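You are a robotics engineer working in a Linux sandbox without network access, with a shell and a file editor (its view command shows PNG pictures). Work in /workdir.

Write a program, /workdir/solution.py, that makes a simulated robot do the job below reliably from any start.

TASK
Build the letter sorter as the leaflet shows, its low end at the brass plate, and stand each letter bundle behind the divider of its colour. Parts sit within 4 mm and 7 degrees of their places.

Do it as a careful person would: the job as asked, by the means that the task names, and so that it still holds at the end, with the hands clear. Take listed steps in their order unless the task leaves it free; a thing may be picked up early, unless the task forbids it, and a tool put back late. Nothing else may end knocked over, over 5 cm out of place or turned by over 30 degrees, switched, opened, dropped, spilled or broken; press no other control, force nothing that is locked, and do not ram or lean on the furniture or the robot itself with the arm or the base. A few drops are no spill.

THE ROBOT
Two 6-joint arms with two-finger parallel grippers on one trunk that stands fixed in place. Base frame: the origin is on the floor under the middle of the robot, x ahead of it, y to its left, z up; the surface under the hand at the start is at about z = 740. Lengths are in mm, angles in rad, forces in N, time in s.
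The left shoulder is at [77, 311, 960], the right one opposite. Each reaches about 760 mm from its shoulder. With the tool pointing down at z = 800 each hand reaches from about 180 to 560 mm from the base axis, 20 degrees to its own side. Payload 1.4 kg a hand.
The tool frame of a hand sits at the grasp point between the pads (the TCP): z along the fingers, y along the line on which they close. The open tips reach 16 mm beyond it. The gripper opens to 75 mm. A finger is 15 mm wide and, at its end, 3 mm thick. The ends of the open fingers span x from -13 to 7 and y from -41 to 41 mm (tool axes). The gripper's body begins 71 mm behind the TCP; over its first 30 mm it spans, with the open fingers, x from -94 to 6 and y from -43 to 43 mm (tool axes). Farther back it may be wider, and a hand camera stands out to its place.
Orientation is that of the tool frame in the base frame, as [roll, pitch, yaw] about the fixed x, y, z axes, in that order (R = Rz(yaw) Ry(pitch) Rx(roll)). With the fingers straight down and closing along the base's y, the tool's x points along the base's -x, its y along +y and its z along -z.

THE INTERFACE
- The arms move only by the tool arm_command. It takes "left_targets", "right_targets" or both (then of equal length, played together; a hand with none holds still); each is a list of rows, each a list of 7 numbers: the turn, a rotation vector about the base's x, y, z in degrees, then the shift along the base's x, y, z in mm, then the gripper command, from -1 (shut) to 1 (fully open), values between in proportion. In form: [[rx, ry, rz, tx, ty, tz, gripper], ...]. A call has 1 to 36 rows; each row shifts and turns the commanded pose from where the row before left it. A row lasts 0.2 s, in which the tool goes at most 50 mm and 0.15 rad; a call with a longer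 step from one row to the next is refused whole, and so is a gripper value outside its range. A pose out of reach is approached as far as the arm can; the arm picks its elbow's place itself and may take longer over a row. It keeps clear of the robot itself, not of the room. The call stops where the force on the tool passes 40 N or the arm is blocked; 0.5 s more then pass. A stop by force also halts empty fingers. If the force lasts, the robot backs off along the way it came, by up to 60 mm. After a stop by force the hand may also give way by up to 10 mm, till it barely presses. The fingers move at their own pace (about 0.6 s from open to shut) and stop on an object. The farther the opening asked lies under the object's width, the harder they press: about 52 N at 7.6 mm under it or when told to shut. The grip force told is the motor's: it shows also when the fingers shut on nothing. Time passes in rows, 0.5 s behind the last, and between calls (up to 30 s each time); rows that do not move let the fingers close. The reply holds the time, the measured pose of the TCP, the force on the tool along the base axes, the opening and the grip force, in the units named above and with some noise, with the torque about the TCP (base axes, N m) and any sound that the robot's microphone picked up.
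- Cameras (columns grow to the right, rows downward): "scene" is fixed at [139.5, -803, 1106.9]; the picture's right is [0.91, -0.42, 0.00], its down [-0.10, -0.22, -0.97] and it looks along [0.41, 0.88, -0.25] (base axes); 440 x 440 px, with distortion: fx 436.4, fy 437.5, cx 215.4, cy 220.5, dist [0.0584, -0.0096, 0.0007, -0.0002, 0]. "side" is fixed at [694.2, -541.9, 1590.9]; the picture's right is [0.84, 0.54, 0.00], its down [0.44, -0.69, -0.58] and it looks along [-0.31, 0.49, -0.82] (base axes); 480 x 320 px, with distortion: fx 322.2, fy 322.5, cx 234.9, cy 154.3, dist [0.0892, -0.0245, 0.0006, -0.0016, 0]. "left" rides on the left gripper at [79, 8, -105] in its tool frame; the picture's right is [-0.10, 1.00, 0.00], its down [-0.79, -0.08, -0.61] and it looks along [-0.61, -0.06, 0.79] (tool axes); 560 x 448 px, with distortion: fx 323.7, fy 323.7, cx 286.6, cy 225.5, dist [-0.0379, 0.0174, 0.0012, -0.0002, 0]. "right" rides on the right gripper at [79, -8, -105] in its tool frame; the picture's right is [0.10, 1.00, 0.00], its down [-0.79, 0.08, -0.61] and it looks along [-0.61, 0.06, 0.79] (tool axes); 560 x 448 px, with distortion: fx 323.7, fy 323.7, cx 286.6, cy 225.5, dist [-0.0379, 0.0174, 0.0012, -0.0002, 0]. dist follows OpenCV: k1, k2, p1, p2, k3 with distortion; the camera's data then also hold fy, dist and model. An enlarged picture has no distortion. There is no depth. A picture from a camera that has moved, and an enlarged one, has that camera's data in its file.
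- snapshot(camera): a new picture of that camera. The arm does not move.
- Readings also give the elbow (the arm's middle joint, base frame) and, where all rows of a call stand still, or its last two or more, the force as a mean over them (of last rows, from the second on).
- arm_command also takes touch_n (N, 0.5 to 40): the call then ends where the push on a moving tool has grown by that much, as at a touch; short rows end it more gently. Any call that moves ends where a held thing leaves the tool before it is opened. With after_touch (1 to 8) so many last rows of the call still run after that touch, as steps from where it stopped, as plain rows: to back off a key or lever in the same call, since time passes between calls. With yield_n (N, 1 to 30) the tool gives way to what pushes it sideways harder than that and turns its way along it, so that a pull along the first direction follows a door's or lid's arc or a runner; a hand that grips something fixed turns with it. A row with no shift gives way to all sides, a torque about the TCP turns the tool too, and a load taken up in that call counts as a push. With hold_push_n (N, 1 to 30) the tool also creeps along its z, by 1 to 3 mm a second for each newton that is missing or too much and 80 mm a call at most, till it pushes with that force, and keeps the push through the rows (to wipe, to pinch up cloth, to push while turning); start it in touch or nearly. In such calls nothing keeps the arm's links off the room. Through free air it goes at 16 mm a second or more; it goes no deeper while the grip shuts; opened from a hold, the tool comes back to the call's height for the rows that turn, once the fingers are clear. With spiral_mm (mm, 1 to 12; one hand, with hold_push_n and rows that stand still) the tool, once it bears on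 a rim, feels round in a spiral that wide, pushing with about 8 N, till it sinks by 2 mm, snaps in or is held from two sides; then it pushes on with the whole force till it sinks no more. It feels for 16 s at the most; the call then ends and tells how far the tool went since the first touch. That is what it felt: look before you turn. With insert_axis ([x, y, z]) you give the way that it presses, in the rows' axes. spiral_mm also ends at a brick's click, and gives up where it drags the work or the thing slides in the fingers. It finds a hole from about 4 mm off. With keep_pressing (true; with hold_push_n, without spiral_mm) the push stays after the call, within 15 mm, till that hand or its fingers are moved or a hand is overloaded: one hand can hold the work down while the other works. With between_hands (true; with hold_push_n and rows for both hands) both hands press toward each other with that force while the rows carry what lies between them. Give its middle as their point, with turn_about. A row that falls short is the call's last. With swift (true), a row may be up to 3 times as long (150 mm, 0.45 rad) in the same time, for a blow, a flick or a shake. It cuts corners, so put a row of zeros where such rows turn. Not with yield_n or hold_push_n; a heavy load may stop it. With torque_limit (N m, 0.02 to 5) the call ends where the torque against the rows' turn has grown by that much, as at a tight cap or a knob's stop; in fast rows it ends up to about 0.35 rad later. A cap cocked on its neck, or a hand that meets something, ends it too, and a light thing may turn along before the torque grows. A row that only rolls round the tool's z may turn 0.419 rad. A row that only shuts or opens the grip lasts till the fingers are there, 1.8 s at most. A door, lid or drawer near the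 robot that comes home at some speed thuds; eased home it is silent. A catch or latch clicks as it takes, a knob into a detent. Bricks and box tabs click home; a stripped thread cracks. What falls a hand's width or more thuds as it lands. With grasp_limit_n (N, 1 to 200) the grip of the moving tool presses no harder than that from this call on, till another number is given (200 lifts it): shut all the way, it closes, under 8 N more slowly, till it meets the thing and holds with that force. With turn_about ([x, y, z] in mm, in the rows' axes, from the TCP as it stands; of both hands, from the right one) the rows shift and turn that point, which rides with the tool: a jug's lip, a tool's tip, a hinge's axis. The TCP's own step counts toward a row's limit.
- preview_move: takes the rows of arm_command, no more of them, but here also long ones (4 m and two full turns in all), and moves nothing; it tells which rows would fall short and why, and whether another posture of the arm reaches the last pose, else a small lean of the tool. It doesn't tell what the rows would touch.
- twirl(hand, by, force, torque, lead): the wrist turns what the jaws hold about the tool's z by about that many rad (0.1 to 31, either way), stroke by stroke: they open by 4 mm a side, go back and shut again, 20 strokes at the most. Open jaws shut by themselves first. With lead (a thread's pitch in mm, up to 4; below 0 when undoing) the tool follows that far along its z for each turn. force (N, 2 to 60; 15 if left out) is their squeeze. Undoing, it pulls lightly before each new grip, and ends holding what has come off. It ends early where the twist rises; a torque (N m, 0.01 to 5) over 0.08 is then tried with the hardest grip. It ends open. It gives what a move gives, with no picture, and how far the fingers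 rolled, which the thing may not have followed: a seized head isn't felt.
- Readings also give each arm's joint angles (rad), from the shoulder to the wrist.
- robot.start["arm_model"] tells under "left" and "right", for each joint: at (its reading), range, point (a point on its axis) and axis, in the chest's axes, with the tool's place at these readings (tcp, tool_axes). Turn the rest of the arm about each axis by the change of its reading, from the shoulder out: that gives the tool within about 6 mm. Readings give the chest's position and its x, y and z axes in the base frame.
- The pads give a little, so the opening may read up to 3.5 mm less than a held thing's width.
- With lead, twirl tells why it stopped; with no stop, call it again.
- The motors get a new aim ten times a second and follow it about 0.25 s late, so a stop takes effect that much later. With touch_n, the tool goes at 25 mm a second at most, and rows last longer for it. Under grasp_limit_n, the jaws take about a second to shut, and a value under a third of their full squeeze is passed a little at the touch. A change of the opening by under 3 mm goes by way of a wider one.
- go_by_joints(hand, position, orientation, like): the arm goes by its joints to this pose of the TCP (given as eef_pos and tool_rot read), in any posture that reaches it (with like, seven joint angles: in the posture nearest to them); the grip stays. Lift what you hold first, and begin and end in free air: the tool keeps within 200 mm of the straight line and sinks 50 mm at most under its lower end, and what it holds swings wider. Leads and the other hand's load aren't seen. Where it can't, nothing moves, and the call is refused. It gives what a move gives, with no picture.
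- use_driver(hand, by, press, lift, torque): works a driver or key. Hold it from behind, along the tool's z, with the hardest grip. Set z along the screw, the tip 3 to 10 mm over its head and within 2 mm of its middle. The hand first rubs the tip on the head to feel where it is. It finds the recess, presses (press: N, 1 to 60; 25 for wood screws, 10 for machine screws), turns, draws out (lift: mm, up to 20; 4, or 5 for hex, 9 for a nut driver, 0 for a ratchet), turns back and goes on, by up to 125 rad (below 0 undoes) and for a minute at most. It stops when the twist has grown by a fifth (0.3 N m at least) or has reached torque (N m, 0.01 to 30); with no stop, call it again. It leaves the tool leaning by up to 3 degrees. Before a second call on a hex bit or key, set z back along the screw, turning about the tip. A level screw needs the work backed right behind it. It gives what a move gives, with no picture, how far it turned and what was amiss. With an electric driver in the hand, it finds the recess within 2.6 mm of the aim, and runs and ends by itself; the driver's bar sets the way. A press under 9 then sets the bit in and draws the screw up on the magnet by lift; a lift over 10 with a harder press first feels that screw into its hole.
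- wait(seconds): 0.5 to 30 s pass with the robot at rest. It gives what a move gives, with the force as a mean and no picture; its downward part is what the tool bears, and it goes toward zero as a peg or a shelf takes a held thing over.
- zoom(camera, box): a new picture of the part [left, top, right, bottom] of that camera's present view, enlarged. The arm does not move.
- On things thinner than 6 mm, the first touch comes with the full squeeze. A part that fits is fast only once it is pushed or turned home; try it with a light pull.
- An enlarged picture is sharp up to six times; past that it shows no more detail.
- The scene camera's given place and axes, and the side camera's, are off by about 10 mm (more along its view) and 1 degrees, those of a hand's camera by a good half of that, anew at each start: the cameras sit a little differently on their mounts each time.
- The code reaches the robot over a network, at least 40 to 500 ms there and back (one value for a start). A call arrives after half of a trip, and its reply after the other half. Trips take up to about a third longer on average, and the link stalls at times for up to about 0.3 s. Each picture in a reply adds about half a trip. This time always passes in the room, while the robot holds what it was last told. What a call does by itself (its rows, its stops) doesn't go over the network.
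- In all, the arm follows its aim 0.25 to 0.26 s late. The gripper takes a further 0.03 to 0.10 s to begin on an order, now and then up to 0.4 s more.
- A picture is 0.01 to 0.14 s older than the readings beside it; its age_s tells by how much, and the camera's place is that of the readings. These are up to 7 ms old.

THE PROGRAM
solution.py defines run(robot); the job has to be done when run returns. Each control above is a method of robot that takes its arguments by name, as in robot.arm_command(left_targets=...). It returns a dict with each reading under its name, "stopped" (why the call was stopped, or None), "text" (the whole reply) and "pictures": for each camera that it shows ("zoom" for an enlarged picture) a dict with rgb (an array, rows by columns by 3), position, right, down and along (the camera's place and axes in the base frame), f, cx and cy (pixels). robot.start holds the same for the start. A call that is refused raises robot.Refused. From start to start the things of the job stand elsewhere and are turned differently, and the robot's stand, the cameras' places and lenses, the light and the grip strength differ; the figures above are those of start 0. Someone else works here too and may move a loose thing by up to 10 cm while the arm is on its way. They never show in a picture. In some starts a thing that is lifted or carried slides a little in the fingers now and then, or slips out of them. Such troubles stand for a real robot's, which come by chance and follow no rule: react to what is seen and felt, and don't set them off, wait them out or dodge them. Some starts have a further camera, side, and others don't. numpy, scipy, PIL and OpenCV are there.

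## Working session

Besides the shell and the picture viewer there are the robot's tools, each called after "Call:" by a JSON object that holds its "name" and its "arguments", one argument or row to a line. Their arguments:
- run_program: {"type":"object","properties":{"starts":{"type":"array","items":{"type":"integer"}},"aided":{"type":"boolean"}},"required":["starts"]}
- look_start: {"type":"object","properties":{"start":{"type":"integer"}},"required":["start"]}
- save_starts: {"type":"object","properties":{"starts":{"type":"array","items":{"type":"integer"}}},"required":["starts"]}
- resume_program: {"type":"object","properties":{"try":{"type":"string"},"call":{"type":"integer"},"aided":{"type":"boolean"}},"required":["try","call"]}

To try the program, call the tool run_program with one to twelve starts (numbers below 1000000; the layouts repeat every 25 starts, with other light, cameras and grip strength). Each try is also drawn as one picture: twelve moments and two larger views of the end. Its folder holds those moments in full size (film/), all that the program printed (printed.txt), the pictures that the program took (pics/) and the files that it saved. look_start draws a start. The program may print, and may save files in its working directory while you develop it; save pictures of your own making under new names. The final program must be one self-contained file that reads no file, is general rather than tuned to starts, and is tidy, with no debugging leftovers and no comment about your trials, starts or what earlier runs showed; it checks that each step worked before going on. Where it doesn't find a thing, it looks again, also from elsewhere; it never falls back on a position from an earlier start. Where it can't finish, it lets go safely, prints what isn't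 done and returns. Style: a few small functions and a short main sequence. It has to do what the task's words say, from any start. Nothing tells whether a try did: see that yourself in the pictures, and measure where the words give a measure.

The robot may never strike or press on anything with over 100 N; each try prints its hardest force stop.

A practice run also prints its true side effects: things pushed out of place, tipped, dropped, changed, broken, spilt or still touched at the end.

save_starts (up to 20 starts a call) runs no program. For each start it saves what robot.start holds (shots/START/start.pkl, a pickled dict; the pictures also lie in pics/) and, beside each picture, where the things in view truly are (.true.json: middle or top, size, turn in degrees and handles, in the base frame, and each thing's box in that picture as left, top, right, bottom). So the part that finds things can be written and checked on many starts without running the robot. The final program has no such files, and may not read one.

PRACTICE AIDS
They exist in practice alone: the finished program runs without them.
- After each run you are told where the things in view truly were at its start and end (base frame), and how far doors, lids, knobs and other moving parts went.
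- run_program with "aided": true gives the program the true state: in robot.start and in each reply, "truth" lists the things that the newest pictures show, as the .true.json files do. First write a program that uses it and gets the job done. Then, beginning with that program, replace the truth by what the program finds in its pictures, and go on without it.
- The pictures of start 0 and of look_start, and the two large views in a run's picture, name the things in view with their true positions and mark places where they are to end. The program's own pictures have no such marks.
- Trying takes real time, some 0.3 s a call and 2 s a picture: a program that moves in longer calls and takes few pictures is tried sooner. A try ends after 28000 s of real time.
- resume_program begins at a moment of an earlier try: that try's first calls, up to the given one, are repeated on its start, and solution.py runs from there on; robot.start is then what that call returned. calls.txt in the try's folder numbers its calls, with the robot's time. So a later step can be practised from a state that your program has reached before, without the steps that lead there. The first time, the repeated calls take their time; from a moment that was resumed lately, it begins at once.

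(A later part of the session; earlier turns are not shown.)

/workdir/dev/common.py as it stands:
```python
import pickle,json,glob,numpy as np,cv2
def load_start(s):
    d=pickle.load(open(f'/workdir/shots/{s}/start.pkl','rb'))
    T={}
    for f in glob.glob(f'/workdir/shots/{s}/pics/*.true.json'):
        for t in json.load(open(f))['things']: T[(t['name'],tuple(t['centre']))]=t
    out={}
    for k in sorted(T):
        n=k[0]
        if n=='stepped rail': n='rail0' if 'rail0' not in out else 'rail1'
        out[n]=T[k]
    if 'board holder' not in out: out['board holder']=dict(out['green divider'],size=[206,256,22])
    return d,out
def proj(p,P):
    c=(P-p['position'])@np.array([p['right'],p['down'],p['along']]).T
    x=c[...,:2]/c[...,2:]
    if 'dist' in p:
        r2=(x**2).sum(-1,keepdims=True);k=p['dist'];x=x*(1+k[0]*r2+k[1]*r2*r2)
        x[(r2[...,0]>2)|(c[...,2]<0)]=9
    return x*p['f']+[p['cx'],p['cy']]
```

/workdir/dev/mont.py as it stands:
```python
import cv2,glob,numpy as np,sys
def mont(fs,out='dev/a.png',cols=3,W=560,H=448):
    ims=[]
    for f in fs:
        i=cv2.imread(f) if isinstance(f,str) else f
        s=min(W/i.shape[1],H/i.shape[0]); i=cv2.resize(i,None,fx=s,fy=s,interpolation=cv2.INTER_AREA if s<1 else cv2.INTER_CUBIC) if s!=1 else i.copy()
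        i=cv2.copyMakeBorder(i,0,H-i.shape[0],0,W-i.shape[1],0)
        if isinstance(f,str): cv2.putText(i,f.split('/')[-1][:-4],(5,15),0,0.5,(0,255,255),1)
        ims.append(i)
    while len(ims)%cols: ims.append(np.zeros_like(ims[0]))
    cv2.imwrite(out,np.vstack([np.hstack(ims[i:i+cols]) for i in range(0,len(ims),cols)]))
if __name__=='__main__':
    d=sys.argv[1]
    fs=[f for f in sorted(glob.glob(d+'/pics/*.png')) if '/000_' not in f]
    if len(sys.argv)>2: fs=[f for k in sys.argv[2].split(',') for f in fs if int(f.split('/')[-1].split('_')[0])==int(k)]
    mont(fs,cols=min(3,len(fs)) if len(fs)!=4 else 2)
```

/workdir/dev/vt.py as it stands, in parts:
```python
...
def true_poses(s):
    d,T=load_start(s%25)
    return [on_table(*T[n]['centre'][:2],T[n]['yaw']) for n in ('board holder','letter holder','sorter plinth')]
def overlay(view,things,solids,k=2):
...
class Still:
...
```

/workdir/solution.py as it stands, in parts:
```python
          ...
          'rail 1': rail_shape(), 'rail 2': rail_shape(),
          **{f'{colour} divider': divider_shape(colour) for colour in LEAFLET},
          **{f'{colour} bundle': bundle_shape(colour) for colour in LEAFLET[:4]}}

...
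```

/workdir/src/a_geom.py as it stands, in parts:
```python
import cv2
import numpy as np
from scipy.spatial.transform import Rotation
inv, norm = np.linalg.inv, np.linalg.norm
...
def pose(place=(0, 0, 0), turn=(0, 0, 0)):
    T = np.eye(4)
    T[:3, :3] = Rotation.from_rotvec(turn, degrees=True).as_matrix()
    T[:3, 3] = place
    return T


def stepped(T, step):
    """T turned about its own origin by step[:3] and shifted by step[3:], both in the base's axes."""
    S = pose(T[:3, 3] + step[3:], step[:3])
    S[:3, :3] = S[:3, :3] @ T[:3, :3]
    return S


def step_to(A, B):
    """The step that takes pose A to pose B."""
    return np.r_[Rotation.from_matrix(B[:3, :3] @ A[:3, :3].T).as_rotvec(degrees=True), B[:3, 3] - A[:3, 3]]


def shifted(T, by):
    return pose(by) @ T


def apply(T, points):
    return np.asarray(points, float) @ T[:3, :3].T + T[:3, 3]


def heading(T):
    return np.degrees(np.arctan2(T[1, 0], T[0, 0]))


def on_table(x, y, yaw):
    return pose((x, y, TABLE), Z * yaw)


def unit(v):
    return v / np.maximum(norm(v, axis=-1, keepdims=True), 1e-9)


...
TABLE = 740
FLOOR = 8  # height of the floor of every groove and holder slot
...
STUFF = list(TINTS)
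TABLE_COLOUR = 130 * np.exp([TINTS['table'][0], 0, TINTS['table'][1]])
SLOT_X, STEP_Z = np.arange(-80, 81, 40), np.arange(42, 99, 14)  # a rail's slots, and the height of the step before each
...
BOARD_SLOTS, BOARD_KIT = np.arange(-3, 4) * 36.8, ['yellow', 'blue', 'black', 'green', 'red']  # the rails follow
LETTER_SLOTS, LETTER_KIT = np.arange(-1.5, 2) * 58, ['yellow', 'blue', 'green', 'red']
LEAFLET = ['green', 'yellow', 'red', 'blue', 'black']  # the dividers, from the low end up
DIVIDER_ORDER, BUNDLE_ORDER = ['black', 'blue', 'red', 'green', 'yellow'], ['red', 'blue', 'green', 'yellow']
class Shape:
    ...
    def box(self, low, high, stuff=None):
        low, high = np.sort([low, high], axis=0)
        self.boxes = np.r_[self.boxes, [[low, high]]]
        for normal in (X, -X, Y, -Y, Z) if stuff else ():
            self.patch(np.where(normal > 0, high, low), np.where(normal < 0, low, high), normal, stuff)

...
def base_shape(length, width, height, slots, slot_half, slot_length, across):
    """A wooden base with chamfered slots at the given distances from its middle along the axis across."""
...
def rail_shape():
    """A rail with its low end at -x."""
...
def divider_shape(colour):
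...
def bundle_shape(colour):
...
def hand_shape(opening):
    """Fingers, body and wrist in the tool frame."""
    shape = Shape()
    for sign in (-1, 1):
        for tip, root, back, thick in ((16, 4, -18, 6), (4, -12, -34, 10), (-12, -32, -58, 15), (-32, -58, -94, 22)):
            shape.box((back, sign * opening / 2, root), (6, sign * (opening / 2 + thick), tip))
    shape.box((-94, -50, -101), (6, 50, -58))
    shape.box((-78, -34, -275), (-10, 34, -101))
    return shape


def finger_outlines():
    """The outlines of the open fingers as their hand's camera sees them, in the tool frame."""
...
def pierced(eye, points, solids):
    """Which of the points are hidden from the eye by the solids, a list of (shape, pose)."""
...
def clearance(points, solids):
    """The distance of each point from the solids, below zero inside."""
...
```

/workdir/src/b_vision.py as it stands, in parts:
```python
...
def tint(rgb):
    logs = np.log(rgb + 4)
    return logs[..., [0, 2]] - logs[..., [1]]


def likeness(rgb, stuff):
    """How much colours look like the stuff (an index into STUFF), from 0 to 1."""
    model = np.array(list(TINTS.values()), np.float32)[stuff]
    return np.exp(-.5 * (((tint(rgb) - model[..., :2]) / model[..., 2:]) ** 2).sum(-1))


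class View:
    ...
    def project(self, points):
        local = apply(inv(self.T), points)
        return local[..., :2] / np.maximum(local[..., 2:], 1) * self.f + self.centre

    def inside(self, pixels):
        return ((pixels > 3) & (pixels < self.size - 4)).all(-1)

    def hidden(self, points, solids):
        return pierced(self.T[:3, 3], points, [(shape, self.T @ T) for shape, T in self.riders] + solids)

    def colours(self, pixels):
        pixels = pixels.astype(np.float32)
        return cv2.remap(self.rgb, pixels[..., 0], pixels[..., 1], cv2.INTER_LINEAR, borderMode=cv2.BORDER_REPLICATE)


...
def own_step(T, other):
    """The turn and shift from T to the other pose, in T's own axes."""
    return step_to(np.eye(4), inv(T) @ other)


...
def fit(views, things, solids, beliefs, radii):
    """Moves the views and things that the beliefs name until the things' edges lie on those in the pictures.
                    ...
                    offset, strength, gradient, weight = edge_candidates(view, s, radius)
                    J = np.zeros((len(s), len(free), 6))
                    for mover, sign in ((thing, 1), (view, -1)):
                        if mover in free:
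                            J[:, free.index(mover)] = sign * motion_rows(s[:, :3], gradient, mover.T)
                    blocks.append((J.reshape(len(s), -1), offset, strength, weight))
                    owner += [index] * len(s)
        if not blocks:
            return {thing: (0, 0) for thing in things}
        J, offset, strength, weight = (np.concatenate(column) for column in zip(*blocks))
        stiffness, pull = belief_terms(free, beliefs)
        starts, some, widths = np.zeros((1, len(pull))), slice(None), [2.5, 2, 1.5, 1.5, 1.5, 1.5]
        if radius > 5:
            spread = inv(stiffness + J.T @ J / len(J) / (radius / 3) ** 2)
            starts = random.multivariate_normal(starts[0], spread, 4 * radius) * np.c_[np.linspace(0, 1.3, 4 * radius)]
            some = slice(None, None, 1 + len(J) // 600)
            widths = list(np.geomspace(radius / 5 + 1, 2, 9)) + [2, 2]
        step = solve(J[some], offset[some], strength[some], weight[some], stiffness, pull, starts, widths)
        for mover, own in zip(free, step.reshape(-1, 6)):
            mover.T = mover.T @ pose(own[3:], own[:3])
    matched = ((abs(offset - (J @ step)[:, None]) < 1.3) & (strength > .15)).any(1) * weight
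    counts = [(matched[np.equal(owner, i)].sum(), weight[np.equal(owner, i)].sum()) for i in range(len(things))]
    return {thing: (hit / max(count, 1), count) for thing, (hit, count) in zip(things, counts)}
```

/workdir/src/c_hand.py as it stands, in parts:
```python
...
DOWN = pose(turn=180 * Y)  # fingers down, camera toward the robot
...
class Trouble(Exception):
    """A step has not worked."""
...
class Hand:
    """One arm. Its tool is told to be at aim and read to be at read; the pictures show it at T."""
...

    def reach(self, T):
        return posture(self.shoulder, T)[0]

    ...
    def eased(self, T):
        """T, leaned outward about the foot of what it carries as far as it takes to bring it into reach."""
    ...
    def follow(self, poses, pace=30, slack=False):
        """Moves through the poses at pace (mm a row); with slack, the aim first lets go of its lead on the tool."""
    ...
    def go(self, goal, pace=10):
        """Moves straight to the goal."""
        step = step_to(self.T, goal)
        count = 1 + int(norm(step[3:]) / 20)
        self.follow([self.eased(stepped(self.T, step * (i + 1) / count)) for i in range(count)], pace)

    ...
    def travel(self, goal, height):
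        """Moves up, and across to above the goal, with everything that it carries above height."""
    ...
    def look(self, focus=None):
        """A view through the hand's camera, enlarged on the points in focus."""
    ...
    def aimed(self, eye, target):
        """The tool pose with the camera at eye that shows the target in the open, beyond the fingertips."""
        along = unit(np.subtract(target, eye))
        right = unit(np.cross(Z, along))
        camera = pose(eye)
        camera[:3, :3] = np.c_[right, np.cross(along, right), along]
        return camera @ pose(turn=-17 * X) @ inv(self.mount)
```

```bash
cd /workdir; cat > src/d_scene.py <<'EOF'


# ---------------------------------------------------------------- the scene

# For each kind of thing: how far under its top it is gripped, how wide the fingers stand around it when they take it
# and when they let go, and the heights above its place at which it is lined up, each with the miss that is allowed.
KINDS = {'rail': (20, 26, 20, ((45, 4), (22, 1.1))), 'divider': (20, 24, 18, ((65, 4), (45, 1.1))),
         'bundle': (6, 40, 30, ((80, 3), (8, 1.5))), 'plinth': (-4, 52, 50, ()), 'holder': (0, 0, 0, ())}


class Thing:
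    """A base, or a part that stands in a base at the pose seat and belongs at the pose place on the plinth."""

    def __init__(self, name, shape, base=None, seat=np.eye(4), place=None):
        self.name, self.shape, self.base, self.seat, self.place = name, shape, base, seat, place
        self.T, self.dragged, self.kind = on_table(5000, 0, 0) @ seat, np.zeros(3), name.split()[-1]
        self.depth, self.opening, self.release, self.hovers = KINDS[self.kind]
        low, high = shape.boxes[:, 0].min(0), shape.boxes[:, 1].max(0)
        self.size, self.corners = high - low, low + (high - low) * np.indices((2, 2, 2)).reshape(3, -1).T


def solids_of(things):
    return [(thing.shape, thing.T) for thing in things]


class Scene:
    """The hands, the three bases, and the parts in the order in which they are put in."""

    def __init__(self, robot):
        self.hands = [Hand(robot, 'left'), Hand(robot, 'right')]
        self.plinth = Thing('plinth', base_shape(190, 212, 24, (-50, 50), 3.6, 189.2, X))
        boards = Thing('board holder', base_shape(206, 256, 22, BOARD_SLOTS, 3.6, 190, Y))
        letters = Thing('letter holder', base_shape(164, 224, 26, LETTER_SLOTS, 12, 142, Y))
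        self.bases, self.parts, self.front = [boards, letters, self.plinth], [], None
        for name, slot, side in (('first rail', 6, -1), ('second rail', 5, 1)):
            seat, place = pose((0, BOARD_SLOTS[slot], FLOOR)), pose((50 * side, 0, FLOOR), 90 * Z)
            self.parts.append(Thing(name, rail_shape(), boards, seat, place))
        for colour in DIVIDER_ORDER:
            i, seat = LEAFLET.index(colour), pose((0, BOARD_SLOTS[BOARD_KIT.index(colour)], FLOOR))
            place = pose((0, SLOT_X[i], FLOOR + STEP_Z[i] - 26))
            self.parts.append(Thing(f'{colour} divider', divider_shape(colour), boards, seat, place))
        for colour in BUNDLE_ORDER:
            i, seat = LEAFLET.index(colour), pose((0, LETTER_SLOTS[LETTER_KIT.index(colour)], FLOOR))
            place = pose((0, SLOT_X[i] + 20, FLOOR + STEP_Z[i + 1]))
            self.parts.append(Thing(f'{colour} bundle', bundle_shape(colour), letters, seat, place))
        self.things = self.bases + self.parts

    def group(self, base):
        return [base] + [part for part in self.parts if part.base is base]

    def move(self, base, T):
        change = T @ inv(base.T)
        for thing in self.group(base):
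            thing.T = change @ thing.T

    def headroom(self):
        """A height above which nothing is in the way."""
        return 30 + max(part.T[2, 3] + part.size[2] for part in self.parts if part.base)

    def hand_for(self, part):
        return self.hands[part.kind == 'bundle']

    def other(self, hand):
        return self.hands[hand is self.hands[0]]
EOF
cat > src/e_see.py <<'EOF'


# ---------------------------------------------------------------- finding things

LOOSE_VIEW = (3, 3, 3, 14, 14, 14)  # spreads of beliefs: degrees about, then mm along, a thing's own x, y and z
PLAY = (1.5, .2, .3, 3, .7, .3)
SEEN = .55  # the share of its edges that a thing must show
WHOLE_TABLE = [(x, y) for x in (400, 550) for y in range(-375, 376, 150)]
VANTAGES = [((170, 190, 1130), (400, 150)), ((230, 330, 1130), (500, 30)), ((250, 330, 1150), (480, 330))]


class Lost(Trouble):
    """A base is not where it was last seen."""


def calibrate(hand):
    """Finds the camera's cast from the table's colour, and how it sits on the hand from the fingers' outlines."""
    view = hand.look()
    rgb = view.colours(view.project(np.mgrid[360:700:8, -500:500:8, TABLE:TABLE + 1][..., 0].T)).reshape(-1, 3)
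    cast = np.ones(3)
    for _ in range(6):
        weight = likeness(rgb * cast, STUFF.index('table')) ** .3
        cast = TABLE_COLOUR / np.average(rgb, axis=0, weights=weight)
    hand.balance = hand.balance * cast
    view.T, view.rgb, view.riders = hand.given_mount, view.rgb * np.float32(cast), []
    fingers = SimpleNamespace(shape=finger_outlines(), T=np.eye(4))
    (share, _), = fit([view], [fingers], [], [(view, view.T, (.6, .6, .6, 6, 6, 9), None)], (60, 12, 4))
    if share > .75:
        hand.mount = view.T
    return share > .75


def standing(scene, base):
    """The beliefs that the parts on a base stand at their seats."""
    return [(part, base.T @ part.seat, PLAY, None) for part in scene.group(base)[1:]]


def lock(hand, view, scene, base):
    """Fits the view to a base and its parts, and returns the share of their edges that it shows."""
    group, solids = scene.group(base), scene.things + [scene.other(hand)]
    beliefs = [(view, view.T, LOOSE_VIEW, None)]
    fit([view], group, solids, beliefs, (40, 10))
    shares, counts = fit([view], group, solids, beliefs + standing(scene, base), (4, 4)).T
    return shares @ counts / (counts.sum() + 10)


def likely_poses(view, scene, base, centres, yaws):
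    """Poses of a base around the centres, sorted by how well its colours and those of its parts match the view."""
    small = cv2.resize(view.rgb, None, fx=.25, fy=.25, interpolation=cv2.INTER_AREA)
    maps = np.stack([likeness(small, stuff) for stuff in range(len(STUFF))])
    pixels = np.indices(small.shape[:2]).reshape(2, -1).T[:, ::-1] * 4 + 1.5
    rays = np.c_[(pixels - view.centre) / view.f, np.ones(len(pixels))]
    maps[:, view.hidden(apply(view.T, 500 * rays), []).reshape(small.shape[:2])] = .25
    maps[:, [0, -1]] = maps[:, :, [0, -1]] = .25
    eye, grid = view.T[:3, 3], np.mgrid[-72:73:12, -72:73:12, :1].reshape(3, -1).T
    taken, found = np.array([other.T[:3, 3] for other in scene.bases if other is not base]), []
    for T in (on_table(*centre, yaw) for centre in centres for yaw in yaws):
        solids = [(thing.shape, T @ thing.seat) for thing in scene.group(base)]
        spots = np.concatenate([np.c_[apply(at, shape.spots[:, :3]), shape.spots[:, 3:6] @ at[:3, :3].T,
                                      shape.spots[:, 6]] for shape, at in solids])
        weight = (spots[:, 3:6] * unit(eye - spots[:, :3])).sum(1)
        seen = weight > .15
        seen[seen] = ~pierced(eye, spots[seen, :3], solids)
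        pixels = np.clip(view.project(spots[seen, :3] + grid[:, None]), 0, view.size - 1).astype(int) // 4
        score = maps[spots[seen, 6].astype(int), pixels[..., 1], pixels[..., 0]] @ weight[seen] / weight[seen].sum()
        score *= norm(T[:3, 3] + grid[:, None] - taken, axis=-1).min(1) > 160
        found.append((score.max(), shifted(T, grid[score.argmax()])))
    return [T for _, T in sorted(found, key=lambda item: -item[0])]


def blame_base(view, camera, scene, base):
    """Puts a fitted view back at the camera's place and heading, and lets the base take up the difference."""
    change = stepped(view.T, -step_to(camera, view.T) * (0, 0, 1, 1, 1, 0)) @ inv(view.T)
    scene.move(base, change @ base.T)
    view.T = change @ view.T


def search(hand, view, scene, base, centres, yaws):
    """Looks for a base around the centres and tells whether the view shows it."""
    before, camera, trials = [thing.T for thing in scene.group(base)], hand.T @ hand.mount, []
    for T in likely_poses(view, scene, base, centres, yaws)[:6]:
        view.T = camera
        for thing in scene.group(base):
            thing.T = T @ thing.seat
        trials.append((lock(hand, view, scene, base), view.T, [thing.T for thing in scene.group(base)]))
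    share, view.T, poses = max(trials, key=lambda trial: trial[0])
    for thing, T in zip(scene.group(base), poses if share > SEEN else before):
        thing.T = T
    if share > SEEN:
        blame_base(view, camera, scene, base)
        hand.seen_from(view)
    return share > SEEN


def sight(hand, scene, base, focus=None, moved=False):
    """A fitted view of a base through the hand's camera. It tells where the hand is, or where the base has gone."""
    view = hand.look(focus)
    camera = view.T
    if lock(hand, view, scene, base) > SEEN:
        error = step_to(hand.read @ hand.mount, view.T)
        if moved or abs(error[2]) > 8 or norm(error[3:5]) > 35:
            blame_base(view, camera if moved else hand.read @ hand.mount, scene, base)
        hand.seen_from(view)
    elif focus is not None:
        return sight(hand, scene, base)
    elif not search(hand, view, scene, base, base.T[:2, 3] + 60 * np.mgrid[-1:2:2, -1:2:2].reshape(2, -1).T,
                    heading(base.T) + np.arange(-40, 41, 8)):
        raise Lost(f'the {base.name} is not where it was')
    return view


def stand_back(hand, scene, vantage=0):
    (x, y, z), (ahead, aside) = VANTAGES[vantage]
    hand.travel(hand.aimed((x, y * hand.side, z), (ahead, aside * hand.side, TABLE + 20)), scene.headroom())


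def find(hand, scene, base, yaws):
    """Looks over the whole table for a base, from one vantage after the other."""
    for vantage in range(len(VANTAGES)):
        stand_back(hand, scene, vantage)
        if search(hand, view := hand.look(), scene, base, WHOLE_TABLE, yaws):
            return view
    raise Trouble(f'the {base.name} cannot be found')


def table_front(view, plinth):
    """How near to the robot the table reaches in front of the plinth."""
    start = apply(plinth.T, plinth.corners)[:, 0].min() - 15
    points = np.mgrid[start:150:-3, -150:151:10, TABLE:TABLE + 1][:, :, :, 0].transpose(1, 2, 0) + plinth.T[1, 3] * Y
    pixels = view.project(points)
    on_table_top = ((likeness(view.colours(pixels), STUFF.index('table')) > .2) & view.inside(pixels)).mean(1) > .4
    return points[np.argmin(on_table_top), 0, 0]


def end_face(end):
    """Points on an end face of the plinth, and which of them the brass plate would cover."""
    points = np.array([(x, -107, z) for x in np.r_[-84:-44:4, -28:29:4, 48:85:4] for z in (8, 12, 16)])
    return apply(end, points), abs(points[:, 0]) < 30


def plain_sight(eye, end, scene):
    """How squarely an eye sees an end face of the plinth, or zero where too much of it is hidden."""
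    points, on_plate = end_face(end)
    free = ~pierced(eye, points, solids_of(scene.things))
    return -end[:3, 1] @ unit(eye - points.mean(0)) * (min(free[on_plate].mean(), free[~on_plate].mean()) > .6)


def face_brass_plate(scene):
    """Looks at an end of the plinth and turns its frame so that the brass plate is at -y."""
    plinth = scene.plinth
    sights = [(hand, np.array([x, y * hand.side, 1080]), turn) for hand in scene.hands
              for x in (150, 250, 350) for y in (150, 250, 350, 450) for turn in (0, 180)]
    sights.sort(key=lambda s: -plain_sight(s[1], plinth.T @ pose(turn=s[2] * Z), scene))
    for hand, eye, turn in sights[:6]:
        hand.travel(hand.aimed(eye, plinth.T[:3, 3]), scene.headroom())
        sight(hand, scene, plinth)
        view = sight(hand, scene, plinth, apply(plinth.T, plinth.corners))
        points, on_plate = end_face(plinth.T @ pose(turn=turn * Z))
        free = ~view.hidden(points, solids_of(scene.things))
        yellowness = -tint(view.colours(view.project(points)[None])[0])[:, 1]
        stand_back(hand, scene)
        if min((free & on_plate).sum(), (free & ~on_plate).sum()) > 12:
            brass = np.median(yellowness[free & on_plate]) - np.median(yellowness[free & ~on_plate])
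            if not .06 < brass < .14:
                plinth.T = plinth.T @ pose(turn=(turn if brass > .1 else turn + 180) * Z)
                return
    raise Trouble('the brass plate cannot be made out')


def survey(scene):
    (left, right), (boards, letters, plinth) = scene.hands, scene.bases
    for hand in scene.hands:
        if not any(stand_back(hand, scene, vantage) or calibrate(hand) for vantage in range(len(VANTAGES))):
            raise Trouble(f'the {hand.name} camera does not show its fingers')
    find(left, scene, boards, range(0, 360, 8))
    scene.front = table_front(find(left, scene, plinth, range(0, 180, 8)), plinth)
    sight(right, scene, plinth)
    find(right, scene, letters, range(0, 360, 8))
    face_brass_plate(scene)
EOF
cat > src/f_plan.py <<'EOF'


# ---------------------------------------------------------------- choosing grips and places

AMPLE = 20  # mm of reach in hand beyond which more is of no use


def grips_on(thing):
    """Tool poses in a thing's frame, each with its awkwardness. The plinth is held by the strip beside a groove."""
    if thing.kind == 'plinth':
        spots = [pose((side * 77.6, along, 28), 90 * Z) for side in (-1, 1) for along in (-65, 0, 65)]
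    elif thing.kind == 'rail':
        spots = [pose((x + 20, 0, max(44, top - thing.depth))) for x, top in zip(SLOT_X, STEP_Z[1:])]
    else:
        spots = [pose((x, 0, thing.size[2] - thing.depth)) for x in range(-44, 45, 22)]
    leans = range(-20, 41, 10) if thing.base else (0,)
    return [(spot @ pose(turn=way * Z) @ DOWN @ pose(turn=-lean * Y), abs(lean) / 8 + norm(spot[:2, 3]) / 25)
            for spot in spots for way in (0, 180) for lean in leans]


def room_for_hand(tools, opening, solids):
    """Whether the hand touches none of the solids, at each of the tool poses."""
    points = np.concatenate([apply(T, shape.samples[::2, :3]) for shape, T in solids])
    points, hand = points[points[:, 2] > TABLE + 30], hand_shape(opening)
    return np.array([clearance(points[norm(points - T[:3, 3], axis=1) < 170], [(hand, T)]).min(initial=9) > 1.5
                     for T in tools])


def ways_to_put(scene, part):
    """The grips on a part that leave room at both ends, the poses on the plinth that they lead to, their cost."""
    index, plinth = scene.parts.index(part), scene.plinth
    grips, cost = (np.array(column) for column in zip(*grips_on(part)))
    built = [(other.shape, plinth.T @ other.place) for other in scene.parts[:index]]
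    waiting = solids_of(scene.parts[index + 1:])
    free, ways = room_for_hand(part.T @ grips, part.opening, built + waiting + solids_of([part])), []
    for place in [part.place] + [part.place @ pose(turn=180 * Z)] * (part.kind != 'rail'):
        fits = free & room_for_hand(plinth.T @ place @ grips, part.release, built + waiting + solids_of([plinth]))
        ways += [(grip, place, awkward) for grip, awkward in zip(grips[fits], cost[fits])]
    if not ways:
        raise Trouble(f'there is no room to grip the {part.name}')
    return [np.array(column) for column in zip(*ways)]


def spare_reach(hand, *tools):
    """The least reach in hand at the tool poses and a little above them."""
    margins = [hand.reach(shifted(T, up * Z)) for T in tools for up in (0, 25)]
    return np.minimum(np.min(np.broadcast_arrays(*margins), axis=0), AMPLE)


def can_slide(scene, base, step):
    """Whether a base stays on the table and off the others when it is slid by the step."""
    rim = base.shape.samples[base.shape.samples[:, 2] == 0, :3][::3] + 10 * Z
    others = solids_of(other for other in scene.bases if other is not base)
    path = np.array([apply(stepped(base.T, step * share), rim) for share in np.linspace(0, 1, 8)])
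    gaps = clearance(path, others).min(1)
    return path[-1, :, 0].min() > min(scene.front - 10, path[0, :, 0].min()) and gaps.min() >= min(10, gaps[0] - 1)


def best_slide(scene, base, turns, merit):
    """The slide of a base that is worth the most, by the merit of the changes of pose; None if it best stays."""
    steps = np.array([(0, 0, turn, x, y, 0) for turn in turns for x in range(0, -221, -10) for y in range(-45, 46, 15)])
    changes = np.array([stepped(base.T, step) @ inv(base.T) for step in steps])
    effort = norm(steps * (0, 0, 5, 1, 2, 0), axis=1)
    for index in np.argsort(effort / 25 + 5 * (effort > 0) - merit(changes[:, None])):
        if not effort[index]:
            return None
        if can_slide(scene, base, steps[index]):
            return steps[index]


def plinth_slide(scene):
    """The slide that brings the places of all parts that are still to be put in into reach."""
    def merit(changes):
        total = 0
        for part in scene.parts:
            if part.base is not scene.plinth:
                grips, places, cost = ways_to_put(scene, part)
                drawn_near = shifted(part.T, -X * max(0, part.T[0, 3] - 480))
                reach = spare_reach(scene.hand_for(part), drawn_near @ grips, changes @ scene.plinth.T @ places @ grips)
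                total += (reach - cost / 4).max(1)
        return total
    return best_slide(scene, scene.plinth, range(-30, 31, 10), merit)


def holder_slide(scene, part):
    """The slide of its holder that brings a part into reach."""
    hand, (grips, places, cost) = scene.hand_for(part), ways_to_put(scene, part)
    return best_slide(scene, part.base, [0], lambda changes: (
        spare_reach(hand, changes @ part.T @ grips, scene.plinth.T @ places @ grips) - cost / 4).max(1))


def best_way(scene, part):
    """The grip on a part, and the pose on the plinth that it then gets."""
    grips, places, cost = ways_to_put(scene, part)
    best = np.argmax(spare_reach(scene.hand_for(part), part.T @ grips, scene.plinth.T @ places @ grips) - cost)
    return grips[best], places[best]


def best_handle(scene, base, step):
    """The hand, the thing and the grip by which a base is slid: its nearest part, or else the plinth itself."""
    thing = base if base is scene.plinth else min(scene.group(base)[1:], key=lambda part: part.T[0, 3])
    grips, cost = (np.array(column) for column in zip(*grips_on(thing)))
    start, end = thing.T @ grips, stepped(base.T, step) @ inv(base.T) @ thing.T @ grips
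    cost += 100 * ~(room_for_hand(start, thing.opening + 8, solids_of(scene.parts))
                    & room_for_hand(end, thing.opening + 8, solids_of(set(scene.parts) - set(scene.group(base))) + solids_of([base])))
    hands = scene.hands if base is scene.plinth else [scene.hand_for(thing)]
    merits = np.array([spare_reach(hand, start, end) - cost - abs(start[:, 1, 3] - hand.shoulder[1]) / 100
                       for hand in hands])
    which, best = np.unravel_index(merits.argmax(), merits.shape)
    return hands[which], thing, grips[best]


def lookout(hand, scene, place):
    """A pose from which the hand's camera sees a part at its place at a slant, well away from the working hand."""
    target, best = apply(place, 50 * Z), []
    for eye in np.mgrid[140:461:40, 220:541:40, 1040:1101:60].reshape(3, -1).T * (1, hand.side, 1):
        line, tool = eye - target, hand.aimed(eye, target)
        slant = np.degrees(np.arccos(abs(unit(line[:2]) @ place[:2, 1])))
        if hand.reach(tool) > 10 and norm((eye - scene.plinth.T[:3, 3])[:2]) > 380:
            best.append((abs(slant - 45) + norm(line) / 8 + norm(tool[:3, 3] - hand.T[:3, 3]) / 30, tool))
    return min(best, key=lambda item: item[0])[1]
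EOF
cat > src/g_job.py <<'EOF'


# ---------------------------------------------------------------- handling things

def miss(T, goal, points):
    """How far the points of a frame are from where they should be."""
    return norm(apply(T, points) - apply(goal, points), axis=1).max()


def home_in(hand, goal, look, tolerance):
    """Moves to the pose that goal() gives and looks, until the fingertips or the foot of the part are there."""
    for _ in range(7):
        hand.go(goal(), pace=20)
        look()
        points = apply(hand.hold, hand.part.corners[::2]) if hand.part else [(-15, 0, 16), (15, 0, 16)]
        off = apply(hand.T, points) - apply(hand.eased(goal()), points)
        if norm(off * (1, 1, .4), axis=1).max() < tolerance:
            return
    raise Trouble(f'the {hand.name} hand does not settle where it should')


def take(hand, scene, thing, grip):
    """Closes the hand on a thing at the grip and returns the thing's pose in the tool frame."""
    base, is_part = thing.base or thing, thing.base is not None
    hand.opening = thing.opening
    hand.travel(thing.T @ grip, scene.headroom())
    sight(hand, scene, base)
    clear = thing.size[2] - grip[2, 3] + 28
    for up in [clear] + [20] * int(clear > 60):
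        home_in(hand, lambda: shifted(thing.T @ grip, up * Z), lambda: sight(hand, scene, base), 3 if is_part else 1.2)
    hand.go(thing.T @ grip, pace=8)
    off = own_step(thing.T @ grip, hand.T) * (0, 1, 0, 1, 0, 1)
    if abs(hand.grip(0) + 1 - (thing.size[1] if is_part else 42.4)) > 2.8 or abs(off[5]) > 5:
        let_go(hand, scene, thing)
        raise Trouble(f'the grip on the {thing.name} has failed')
    return inv(grip @ pose(off[3:], off[:3]))


def let_go(hand, scene, thing):
    """Takes the strain off the hand, opens it and draws it up."""
    hand.follow([hand.T], pace=8, slack=True)
    hand.part = None
    hand.grip(thing.release)
    hand.go(shifted(hand.T, (thing.depth + 40) * Z))


def slide(scene, base, step):
    """Drags a base over the table by the step."""
    hand, thing, grip = best_handle(scene, base, step)
    stand_back(scene.other(hand), scene, 2)
    take(hand, scene, thing, grip)
    start, hold = base.T, inv(hand.T) @ base.T
    goal = stepped(start, step) @ inv(hold)
    for _ in range(3):
        hand.follow([goal], pace=6)
    done = step_to(start, hand.T @ hold) * (0, 0, 1, 1, 1, 0)
    done[3:5] = (hand.T - start @ inv(hold))[:2, 3] + (start @ inv(hold) - stepped(start, done * (0, 0, 1, 0, 0, 0)) @ inv(hold))[:2, 3]
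    scene.move(base, stepped(start, done))
    let_go(hand, scene, thing)
    sight(hand, scene, base, moved=True)
    base.dragged += (base.T - start)[:3, 3]


def watch(hand, scene):
    """Measures the part in the hand against the plinth, with the other hand's camera and with the hand's own."""
    part, plinth, observer = hand.part, scene.plinth, scene.other(hand)
    focus = np.r_[apply(plinth.T, plinth.corners), apply(part.T, part.corners)]
    side = sight(observer, scene, plinth, focus)
    part.T, solids, group = hand.T @ hand.hold, scene.things + [hand], scene.group(plinth)
    (share, count), = fit([side], [part], solids, [(part, part.T, (3, 4, 3, 12, 12, 12), None)], (50, 12, 4))
    if share * count / (count + 5) < .45:
        raise Trouble(f'the {part.name} is not seen in the hand')
    own = hand.look()
    own.T = part.T @ inv(hand.hold) @ hand.mount
    beliefs = [(side, side.T, LOOSE_VIEW, None), (own, own.T, LOOSE_VIEW, None),
               (part, inv(hand.mount) @ hand.hold, (.7, 2, .7, 4, 1, 4), own)] + standing(scene, plinth)
    side.riders = side.riders + [(hand.shape, inv(side.T) @ part.T @ inv(hand.hold))]
    fit([side, own], group + [part], scene.things, beliefs, (12, 5, 4))
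    observer.seen_from(side)
    hand.hold = inv(own.T @ inv(hand.mount)) @ part.T
    hand.seen_from(own)


def put(hand, scene, place):
    """Carries the part in the hand to its place on the plinth, seats it and lets go."""
    part, plinth = hand.part, scene.plinth

    def above(up):
        return shifted(plinth.T @ place @ inv(hand.hold), up * Z)

    hand.travel(above(0), scene.headroom())
    watch(hand, scene)
    for up, tolerance in part.hovers:
        home_in(hand, lambda: above(up), lambda: watch(hand, scene), tolerance)
    hand.go(above(-3), pace=5)
    watch(hand, scene)
    if (apply(part.T, part.corners) - apply(plinth.T @ place, part.corners))[::2, 2].max() > 4:
        raise Trouble(f'the {part.name} has not gone in')
    part.base, part.seat = plinth, place
    let_go(hand, scene, part)


def build(scene, part):
    """Takes a part from its holder and puts it in."""
    hand, holder = scene.hand_for(part), part.base
    for _ in range(2):
        last = scene.group(holder) == [holder, part]
        step = np.r_[0, 0, 0, -holder.dragged] if last and norm(holder.dragged) > 25 else holder_slide(scene, part)
        if step is None:
            break
        slide(scene, holder, step)
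    grip, place = best_way(scene, part)
    observer = scene.other(hand)
    observer.travel(lookout(observer, scene, scene.plinth.T @ place), scene.headroom())
    sight(observer, scene, scene.plinth)
    hand.hold = take(hand, scene, part, grip)
    hand.part, part.base = part, None
    hand.go(shifted(hand.T, 25 * Z), pace=6)
    for attempt in range(3):
        try:
            return put(hand, scene, place)
        except Trouble as trouble:
            print(trouble)
    raise Trouble(f'the {part.name} cannot be put in')


def run(robot):
    scene = Scene(robot)
    survey(scene)
    for _ in range(3):
        if (step := plinth_slide(scene)) is None:
            break
        slide(scene, scene.plinth, step)
    for part in scene.parts:
        build(scene, part)
    for hand in scene.hands:
        stand_back(hand, scene)
EOF
python3 - <<'EOF'
s=open('/workdir/src/a_geom.py').read()
s=s.replace("import cv2\n","from types import SimpleNamespace\n\nimport cv2\n")
s=s.replace('''    shape.box((-78, -34, -275), (-10, 34, -101))
    return shape
''','''    shape.box((-78, -34, -275), (-10, 34, -101))
    return shape
''')
open('/workdir/src/a_geom.py','w').write(s)
s=open('/workdir/src/b_vision.py').read()
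s=s.replace("            return {thing: (0, 0) for thing in things}","            return np.zeros((len(things), 2))")
s=s.replace('''    counts = [(matched[np.equal(owner, i)].sum(), weight[np.equal(owner, i)].sum()) for i in range(len(things))]
    return {thing: (hit / max(count, 1), count) for thing, (hit, count) in zip(things, counts)}''','''    hits, counts = (np.bincount(owner, values, len(things)) for values in (matched, weight))
    return np.c_[hits / np.maximum(counts, 1), counts]''')
open('/workdir/src/b_vision.py','w').write(s)
s=open('/workdir/src/c_hand.py').read()
s=s.replace('''    def reach(self, T):''','''    def seen_from(self, view):
        self.error = step_to(self.read, view.T @ inv(self.mount))

    def reach(self, T):''')
open('/workdir/src/c_hand.py','w').write(s)
s=open('/workdir/src/f_plan.py').read()
s=s.replace('''    points, hand = points[points[:, 2] > TABLE + 30], hand_shape(opening)
''','''    points, hand = points[points[:, 2] > TABLE + 30], hand_shape(opening)
    hand.box((10, -25, -125), (100, 25, -88))  # the camera on its bracket
''')
open('/workdir/src/f_plan.py','w').write(s)
EOF
cat > dev/t10.py <<'EOF'
from vt import *
edge=[280,300,300,300,283,290,295,305,280,240,230,320,330,300,290,285,290,285,240,230,300,300,280,355,290]
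def desc(g):
    lean=np.degrees(np.arcsin(-g[2,0]));return '%d/%d'%(g[0,3],round(lean))
for st in map(int,sys.argv[1:]) if len(sys.argv)>1 else range(25):
    t=time.time();sc=Scene(Still(st));TP=true_poses(st)
    for b,T in zip(sc.bases,TP): sc.move(b,T)
    sc.front=edge[st];s=plinth_slide(sc);o='%d yaw %d P%s'%(st,heading(TP[2]),None if s is None else s[2:5])
    if s is not None:
        h,th,g=best_handle(sc,sc.plinth,s);o+=' %s %d'%(h.name[0],spare_reach(h,sc.plinth.T@g));sc.move(sc.plinth,stepped(sc.plinth.T,s))
    for p in sc.parts:
        s=holder_slide(sc,p)
        if s is not None: o+=' H%s'%s[3:5];p.base.dragged+=s[3:];sc.move(p.base,stepped(p.base.T,s))
        g,pl=best_way(sc,p);h=sc.hand_for(p)
        a,b=spare_reach(h,p.T@g),spare_reach(h,sc.plinth.T@pl@g)
        o+=' '+desc(g)+('(%d,%d)'%(a,b) if min(a,b)<12 else '')
        lookout(sc.other(h),sc,sc.plinth.T@pl)
        p.base,p.seat,p.T=sc.plinth,pl,sc.plinth.T@pl
    print(o,'t%d'%(time.time()-t))
EOF
python3 dev/t10.py
```

```text
Traceback (most recent call last):
  File "/workdir/dev/t10.py", line 8, in <module>
    sc.front=edge[st];s=plinth_slide(sc);o='%d yaw %d P%s'%(st,heading(TP[2]),None if s is None else s[2:5])
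                        ~~~~~~~~~~~~^^^^
  File "/workdir/src/f_plan.py", line 83, in plinth_slide
    return best_slide(scene, scene.plinth, range(-30, 31, 10), merit)
  File "/workdir/src/f_plan.py", line 65, in best_slide
    for index in np.argsort(effort / 25 + 5 * (effort > 0) - merit(changes[:, None])):
                                                             ~~~~~^^^^^^^^^^^^^^^^^^
  File "/workdir/src/f_plan.py", line 78, in merit
    grips, places, cost = ways_to_put(scene, part)
                          ~~~~~~~~~~~^^^^^^^^^^^^^
  File "/workdir/src/f_plan.py", line 41, in ways_to_put
    raise Trouble(f'there is no room to grip the {part.name}')
vt.Trouble: there is no room to grip the yellow bundle
```

```bash
cd /workdir; python3 - <<'EOF'
s=open('/workdir/src/a_geom.py').read()
s=s.replace("for tip, root, back, thick in ((16, 4, -18, 6), (4, -12, -34, 10), (-12, -32, -58, 15), (-32, -58, -94, 22)):\n            shape.box((back, sign * opening / 2, root), (6, sign * (opening / 2 + thick), tip))",
"for tip, root, back, thick in ((16, 0, -19, 5), (0, -14, -29, 8), (-14, -24, -36, 11), (-24, -36, -46, 16),\n                                       (-36, -58, -70, 25)):\n            shape.box((back, sign * (opening / 2 - 1), root), (9, sign * (opening / 2 + thick), tip))")
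open('/workdir/src/a_geom.py','w').write(s)
EOF
python3 dev/t10.py
```

```text
0 yaw 89 P[   0 -100   15] r 20 H[-90   0] 20/10 20/0 0/0 0/0 0/10 -22/20 -22/10 H[-50   0] 0/0 0/0 -44/0 -22/0 t17
1 yaw -76 P[ -10 -100    0] l 20 H[-60   0] 20/0 20/10 0/30 -44/0 0/0 0/0 0/0 H[-50   0] 0/30 44/40 0/0 44/0 t17
2 yaw -92 P[   0 -130   45] r 20 H[-80  45] -20/10(10,20) 60/40 H[ 0 15] 44/40 -22/30 -22/20 -22/0 -44/0 H[-90   0] 22/0 44/0 0/0 0/0 t17
3 yaw -178 P[  0 -70   0] r 20 H[-10   0] -20/40 20/20 0/30 -22/10 22/0 0/0 0/0 H[-50   0] 44/0 44/0 44/10 44/10 t17
4 yaw -85 P[ -10 -110   30] r 20 H[-40   0] -20/20 20/20 0/40 -22/20 0/10 0/0 0/0 H[-30   0] 44/0 44/10 0/0 0/0 t17
5 yaw -98 P[ 10 -50  30] r 20 H[-60  15] -20/10 60/40 0/40 0/30 0/20 0/0 0/10 H[-60   0] 22/0 22/20 0/0 0/0 t18
6 yaw -88 P[  0 -40  15] r 20 H[-100   15] -20/10 60/40 0/40 0/30 -22/10 0/0 0/10 44/0 22/20 0/0 0/0 t18
7 yaw -95 P[  0 -90  15] r 20 -60/10 20/20 -44/-20 -22/20 0/10 0/0 0/0 H[-60   0] 0/30 0/30 0/0 22/0 t18
8 yaw -89 P[  0 -90   0] l 20 H[-30   0] 20/0 20/10 0/30 0/10 0/0 0/0 0/0 H[-70   0] -22/20 0/30 0/0 22/0 t17Traceback (most recent call last):
  File "/workdir/dev/t10.py", line 17, in <module>
    lookout(sc.other(h),sc,sc.plinth.T@pl)
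    ~~~~~~~^^^^^^^^^^^^^^^^^^^^^^^^^^^^^^^
  File "/workdir/src/f_plan.py", line 122, in lookout
    return min(best, key=lambda item: item[0])[1]
           ~~~^^^^^^^^^^^^^^^^^^^^^^^^^^^^^^^^
ValueError: min() iterable argument is empty
```

```bash
cd /workdir; cat > dev/t11.py <<'EOF'
from vt import *
sc=Scene(Still(9));h=sc.hands[1]
for tgt in ((350,-60,820),(450,0,820)):
  for z in (1040,1100):
    print(tgt,z)
    for y in range(-220,-581,-60):
        print(y,[int(h.reach(h.aimed((x,y,z),tgt))) for x in range(100,501,50)])
EOF
python3 dev/t11.py
```

```text
(350, -60, 820) 1040
-220 [34, 84, 121, 110, 93, 73, 50, 16, -33]
-280 [-14, 38, 91, 106, 91, 69, 39, 1, -50]
-340 [-34, 17, 68, 79, 66, 44, 14, -23, -77]
-400 [-33, 9, 28, 32, 24, 6, -20, -57, -120]
-460 [-78, -47, -26, -19, -22, -37, -61, -100, -168]
-520 [-96, -80, -67, -63, -67, -80, -107, -181, -181]
-580 [-113, -105, -100, -100, -109, -128, -184, -192, -190]
(350, -60, 820) 1100
-220 [55, 64, 60, 49, 34, 21, 5, -19, -67]
-280 [6, 56, 57, 50, 38, 21, -1, -33, -89]
-340 [-21, 30, 35, 32, 21, 4, -20, -56, -141]
-400 [-50, -18, -5, -3, -10, -26, -51, -90, -155]
-460 [-101, -71, -53, -47, -51, -65, -91, -148, -169]
-520 [-123, -106, -94, -89, -94, -109, -145, -182, -182]
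-580 [-142, -133, -128, -129, -139, -170, -198, -194, -191]
(450, 0, 820) 1040
-220 [8, 52, 102, 138, 130, 102, 69, 38, -13]
-280 [-37, 14, 68, 121, 122, 102, 73, 34, -21]
-340 [-43, 6, 58, 102, 94, 76, 49, 10, -48]
-400 [-40, 13, 41, 52, 49, 35, 10, -27, -110]
-460 [-82, -45, -18, -4, -3, -14, -37, -78, -139]
-520 [-100, -80, -63, -54, -55, -66, -92, -158, -158]
-580 [-117, -107, -99, -97, -103, -121, -180, -175, -173]
(450, 0, 820) 1100
-220 [27, 72, 87, 80, 65, 41, 11, -31, -76]
-280 [-18, 33, 77, 74, 63, 43, 16, -23, -88]
-340 [-33, 18, 51, 51, 43, 26, 0, -40, -104]
-400 [-58, -15, 5, 12, 7, -6, -31, -77, -123]
-460 [-106, -71, -47, -36, -37, -50, -77, -141, -143]
-520 [-129, -108, -92, -84, -86, -101, -151, -162, -160]
-580 [-148, -137, -130, -129, -139, -190, -183, -178, -175]
```

```bash
cd /workdir && ls -la . src dev && wc -l src/*.py && cat dev/build.sh
```

```text
.:
total 64
drwxr-xr-x  9 agent agent  4096 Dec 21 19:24 .
drwxr-xr-x 22 root  root   4096 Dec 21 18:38 ..
drwxr-xr-x  2 agent agent  4096 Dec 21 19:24 __pycache__
drwxr-xr-x  2 agent agent  4096 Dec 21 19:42 dev
drwxr-xr-x  2 agent agent  4096 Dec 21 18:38 pics
drwxr-xr-x 20 agent agent  4096 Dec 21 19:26 runs
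drwxr-xr-x 27 agent agent  4096 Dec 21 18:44 shots
-rw-r--r--  1 agent agent 26014 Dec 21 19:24 solution.py
drwxr-xr-x  2 agent agent  4096 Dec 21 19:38 src
drwxr-xr-x  3 agent agent  4096 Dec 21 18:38 start0

dev:
total 17576
drwxr-xr-x 2 agent agent    4096 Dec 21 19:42 .
drwxr-xr-x 9 agent agent    4096 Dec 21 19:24 ..
-rw-r--r-- 1 agent agent  539369 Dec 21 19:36 a.png
-rwxr-xr-x 1 agent agent     240 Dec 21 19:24 build.sh
-rw-r--r-- 1 agent agent 5370992 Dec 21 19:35 cols.npy
-rw-r--r-- 1 agent agent     826 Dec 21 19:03 common.py
-rw-r--r-- 1 agent agent     563 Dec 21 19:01 dummy.py
-rw-r--r-- 1 agent agent    1303 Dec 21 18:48 e1.py
-rw-r--r-- 1 agent agent    2454 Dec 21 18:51 e2.py
-rw-r--r-- 1 agent agent    1220 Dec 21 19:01 e3.py
-rw-r--r-- 1 agent agent     772 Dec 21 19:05 e4.py
-rw-r--r-- 1 agent agent     379 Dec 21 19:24 e5.py
-rw-r--r-- 1 agent agent    1678 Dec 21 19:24 fake.py
-rw-r--r-- 1 agent agent    1710 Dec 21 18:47 kin_test.py
-rw-r--r-- 1 agent agent    3411 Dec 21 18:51 lib0.py
-rw-r--r-- 1 agent agent 3207670 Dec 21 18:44 m_scene0.png
-rw-r--r-- 1 agent agent 3287618 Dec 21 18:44 m_scene1.png
-rw-r--r-- 1 agent agent 2694848 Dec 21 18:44 m_side0.png
-rw-r--r-- 1 agent agent 2694055 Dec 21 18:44 m_side1.png
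-rw-r--r-- 1 agent agent     937 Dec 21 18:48 mont.py
-rw-r--r-- 1 agent agent    1452 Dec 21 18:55 rect.py
-rw-r--r-- 1 agent agent   44260 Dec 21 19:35 store.pkl
-rw-r--r-- 1 agent agent    2064 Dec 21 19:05 study.py
-rw-r--r-- 1 agent agent     791 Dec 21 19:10 t1.py
-rw-r--r-- 1 agent agent    1114 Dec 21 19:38 t10.py
-rw-r--r-- 1 agent agent     247 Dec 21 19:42 t11.py
-rw-r--r-- 1 agent agent     581 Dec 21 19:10 t2.py
-rw-r--r-- 1 agent agent    2696 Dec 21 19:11 t3.py
-rw-r--r-- 1 agent agent    1704 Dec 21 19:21 t4.py
-rw-r--r-- 1 agent agent     875 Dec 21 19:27 t5.py
-rw-r--r-- 1 agent agent     535 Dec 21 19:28 t6.py
-rw-r--r-- 1 agent agent    2202 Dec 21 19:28 t7.py
-rw-r--r-- 1 agent agent     593 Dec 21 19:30 t8.py
-rw-r--r-- 1 agent agent    1149 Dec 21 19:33 t9.py
-rw-r--r-- 1 agent agent   31864 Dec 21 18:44 truth.txt
-rw-r--r-- 1 agent agent    1282 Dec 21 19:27 vt.py

src:
total 72
drwxr-xr-x 2 agent agent  4096 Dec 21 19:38 .
drwxr-xr-x 9 agent agent  4096 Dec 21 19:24 ..
-rw-r--r-- 1 agent agent 10253 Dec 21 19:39 a_geom.py
-rw-r--r-- 1 agent agent  8602 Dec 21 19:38 b_vision.py
-rw-r--r-- 1 agent agent  6994 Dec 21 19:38 c_hand.py
-rw-r--r-- 1 agent agent  3311 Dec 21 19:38 d_scene.py
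-rw-r--r-- 1 agent agent  9126 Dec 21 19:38 e_see.py
-rw-r--r-- 1 agent agent  6744 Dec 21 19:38 f_plan.py
-rw-r--r-- 1 agent agent  5783 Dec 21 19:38 g_job.py
  224 src/a_geom.py
  161 src/b_vision.py
  135 src/c_hand.py
   64 src/d_scene.py
  179 src/e_see.py
  122 src/f_plan.py
  137 src/g_job.py
 1022 total
#!/bin/bash
# usage: build.sh extra files...
cd /workdir
cat src/[a-z]_*.py > solution.py
for f in "$@"; do echo >> solution.py; echo >> solution.py; cat dev/$f.py >> solution.py; done
python3 -m py_compile solution.py && wc -l solution.py
```

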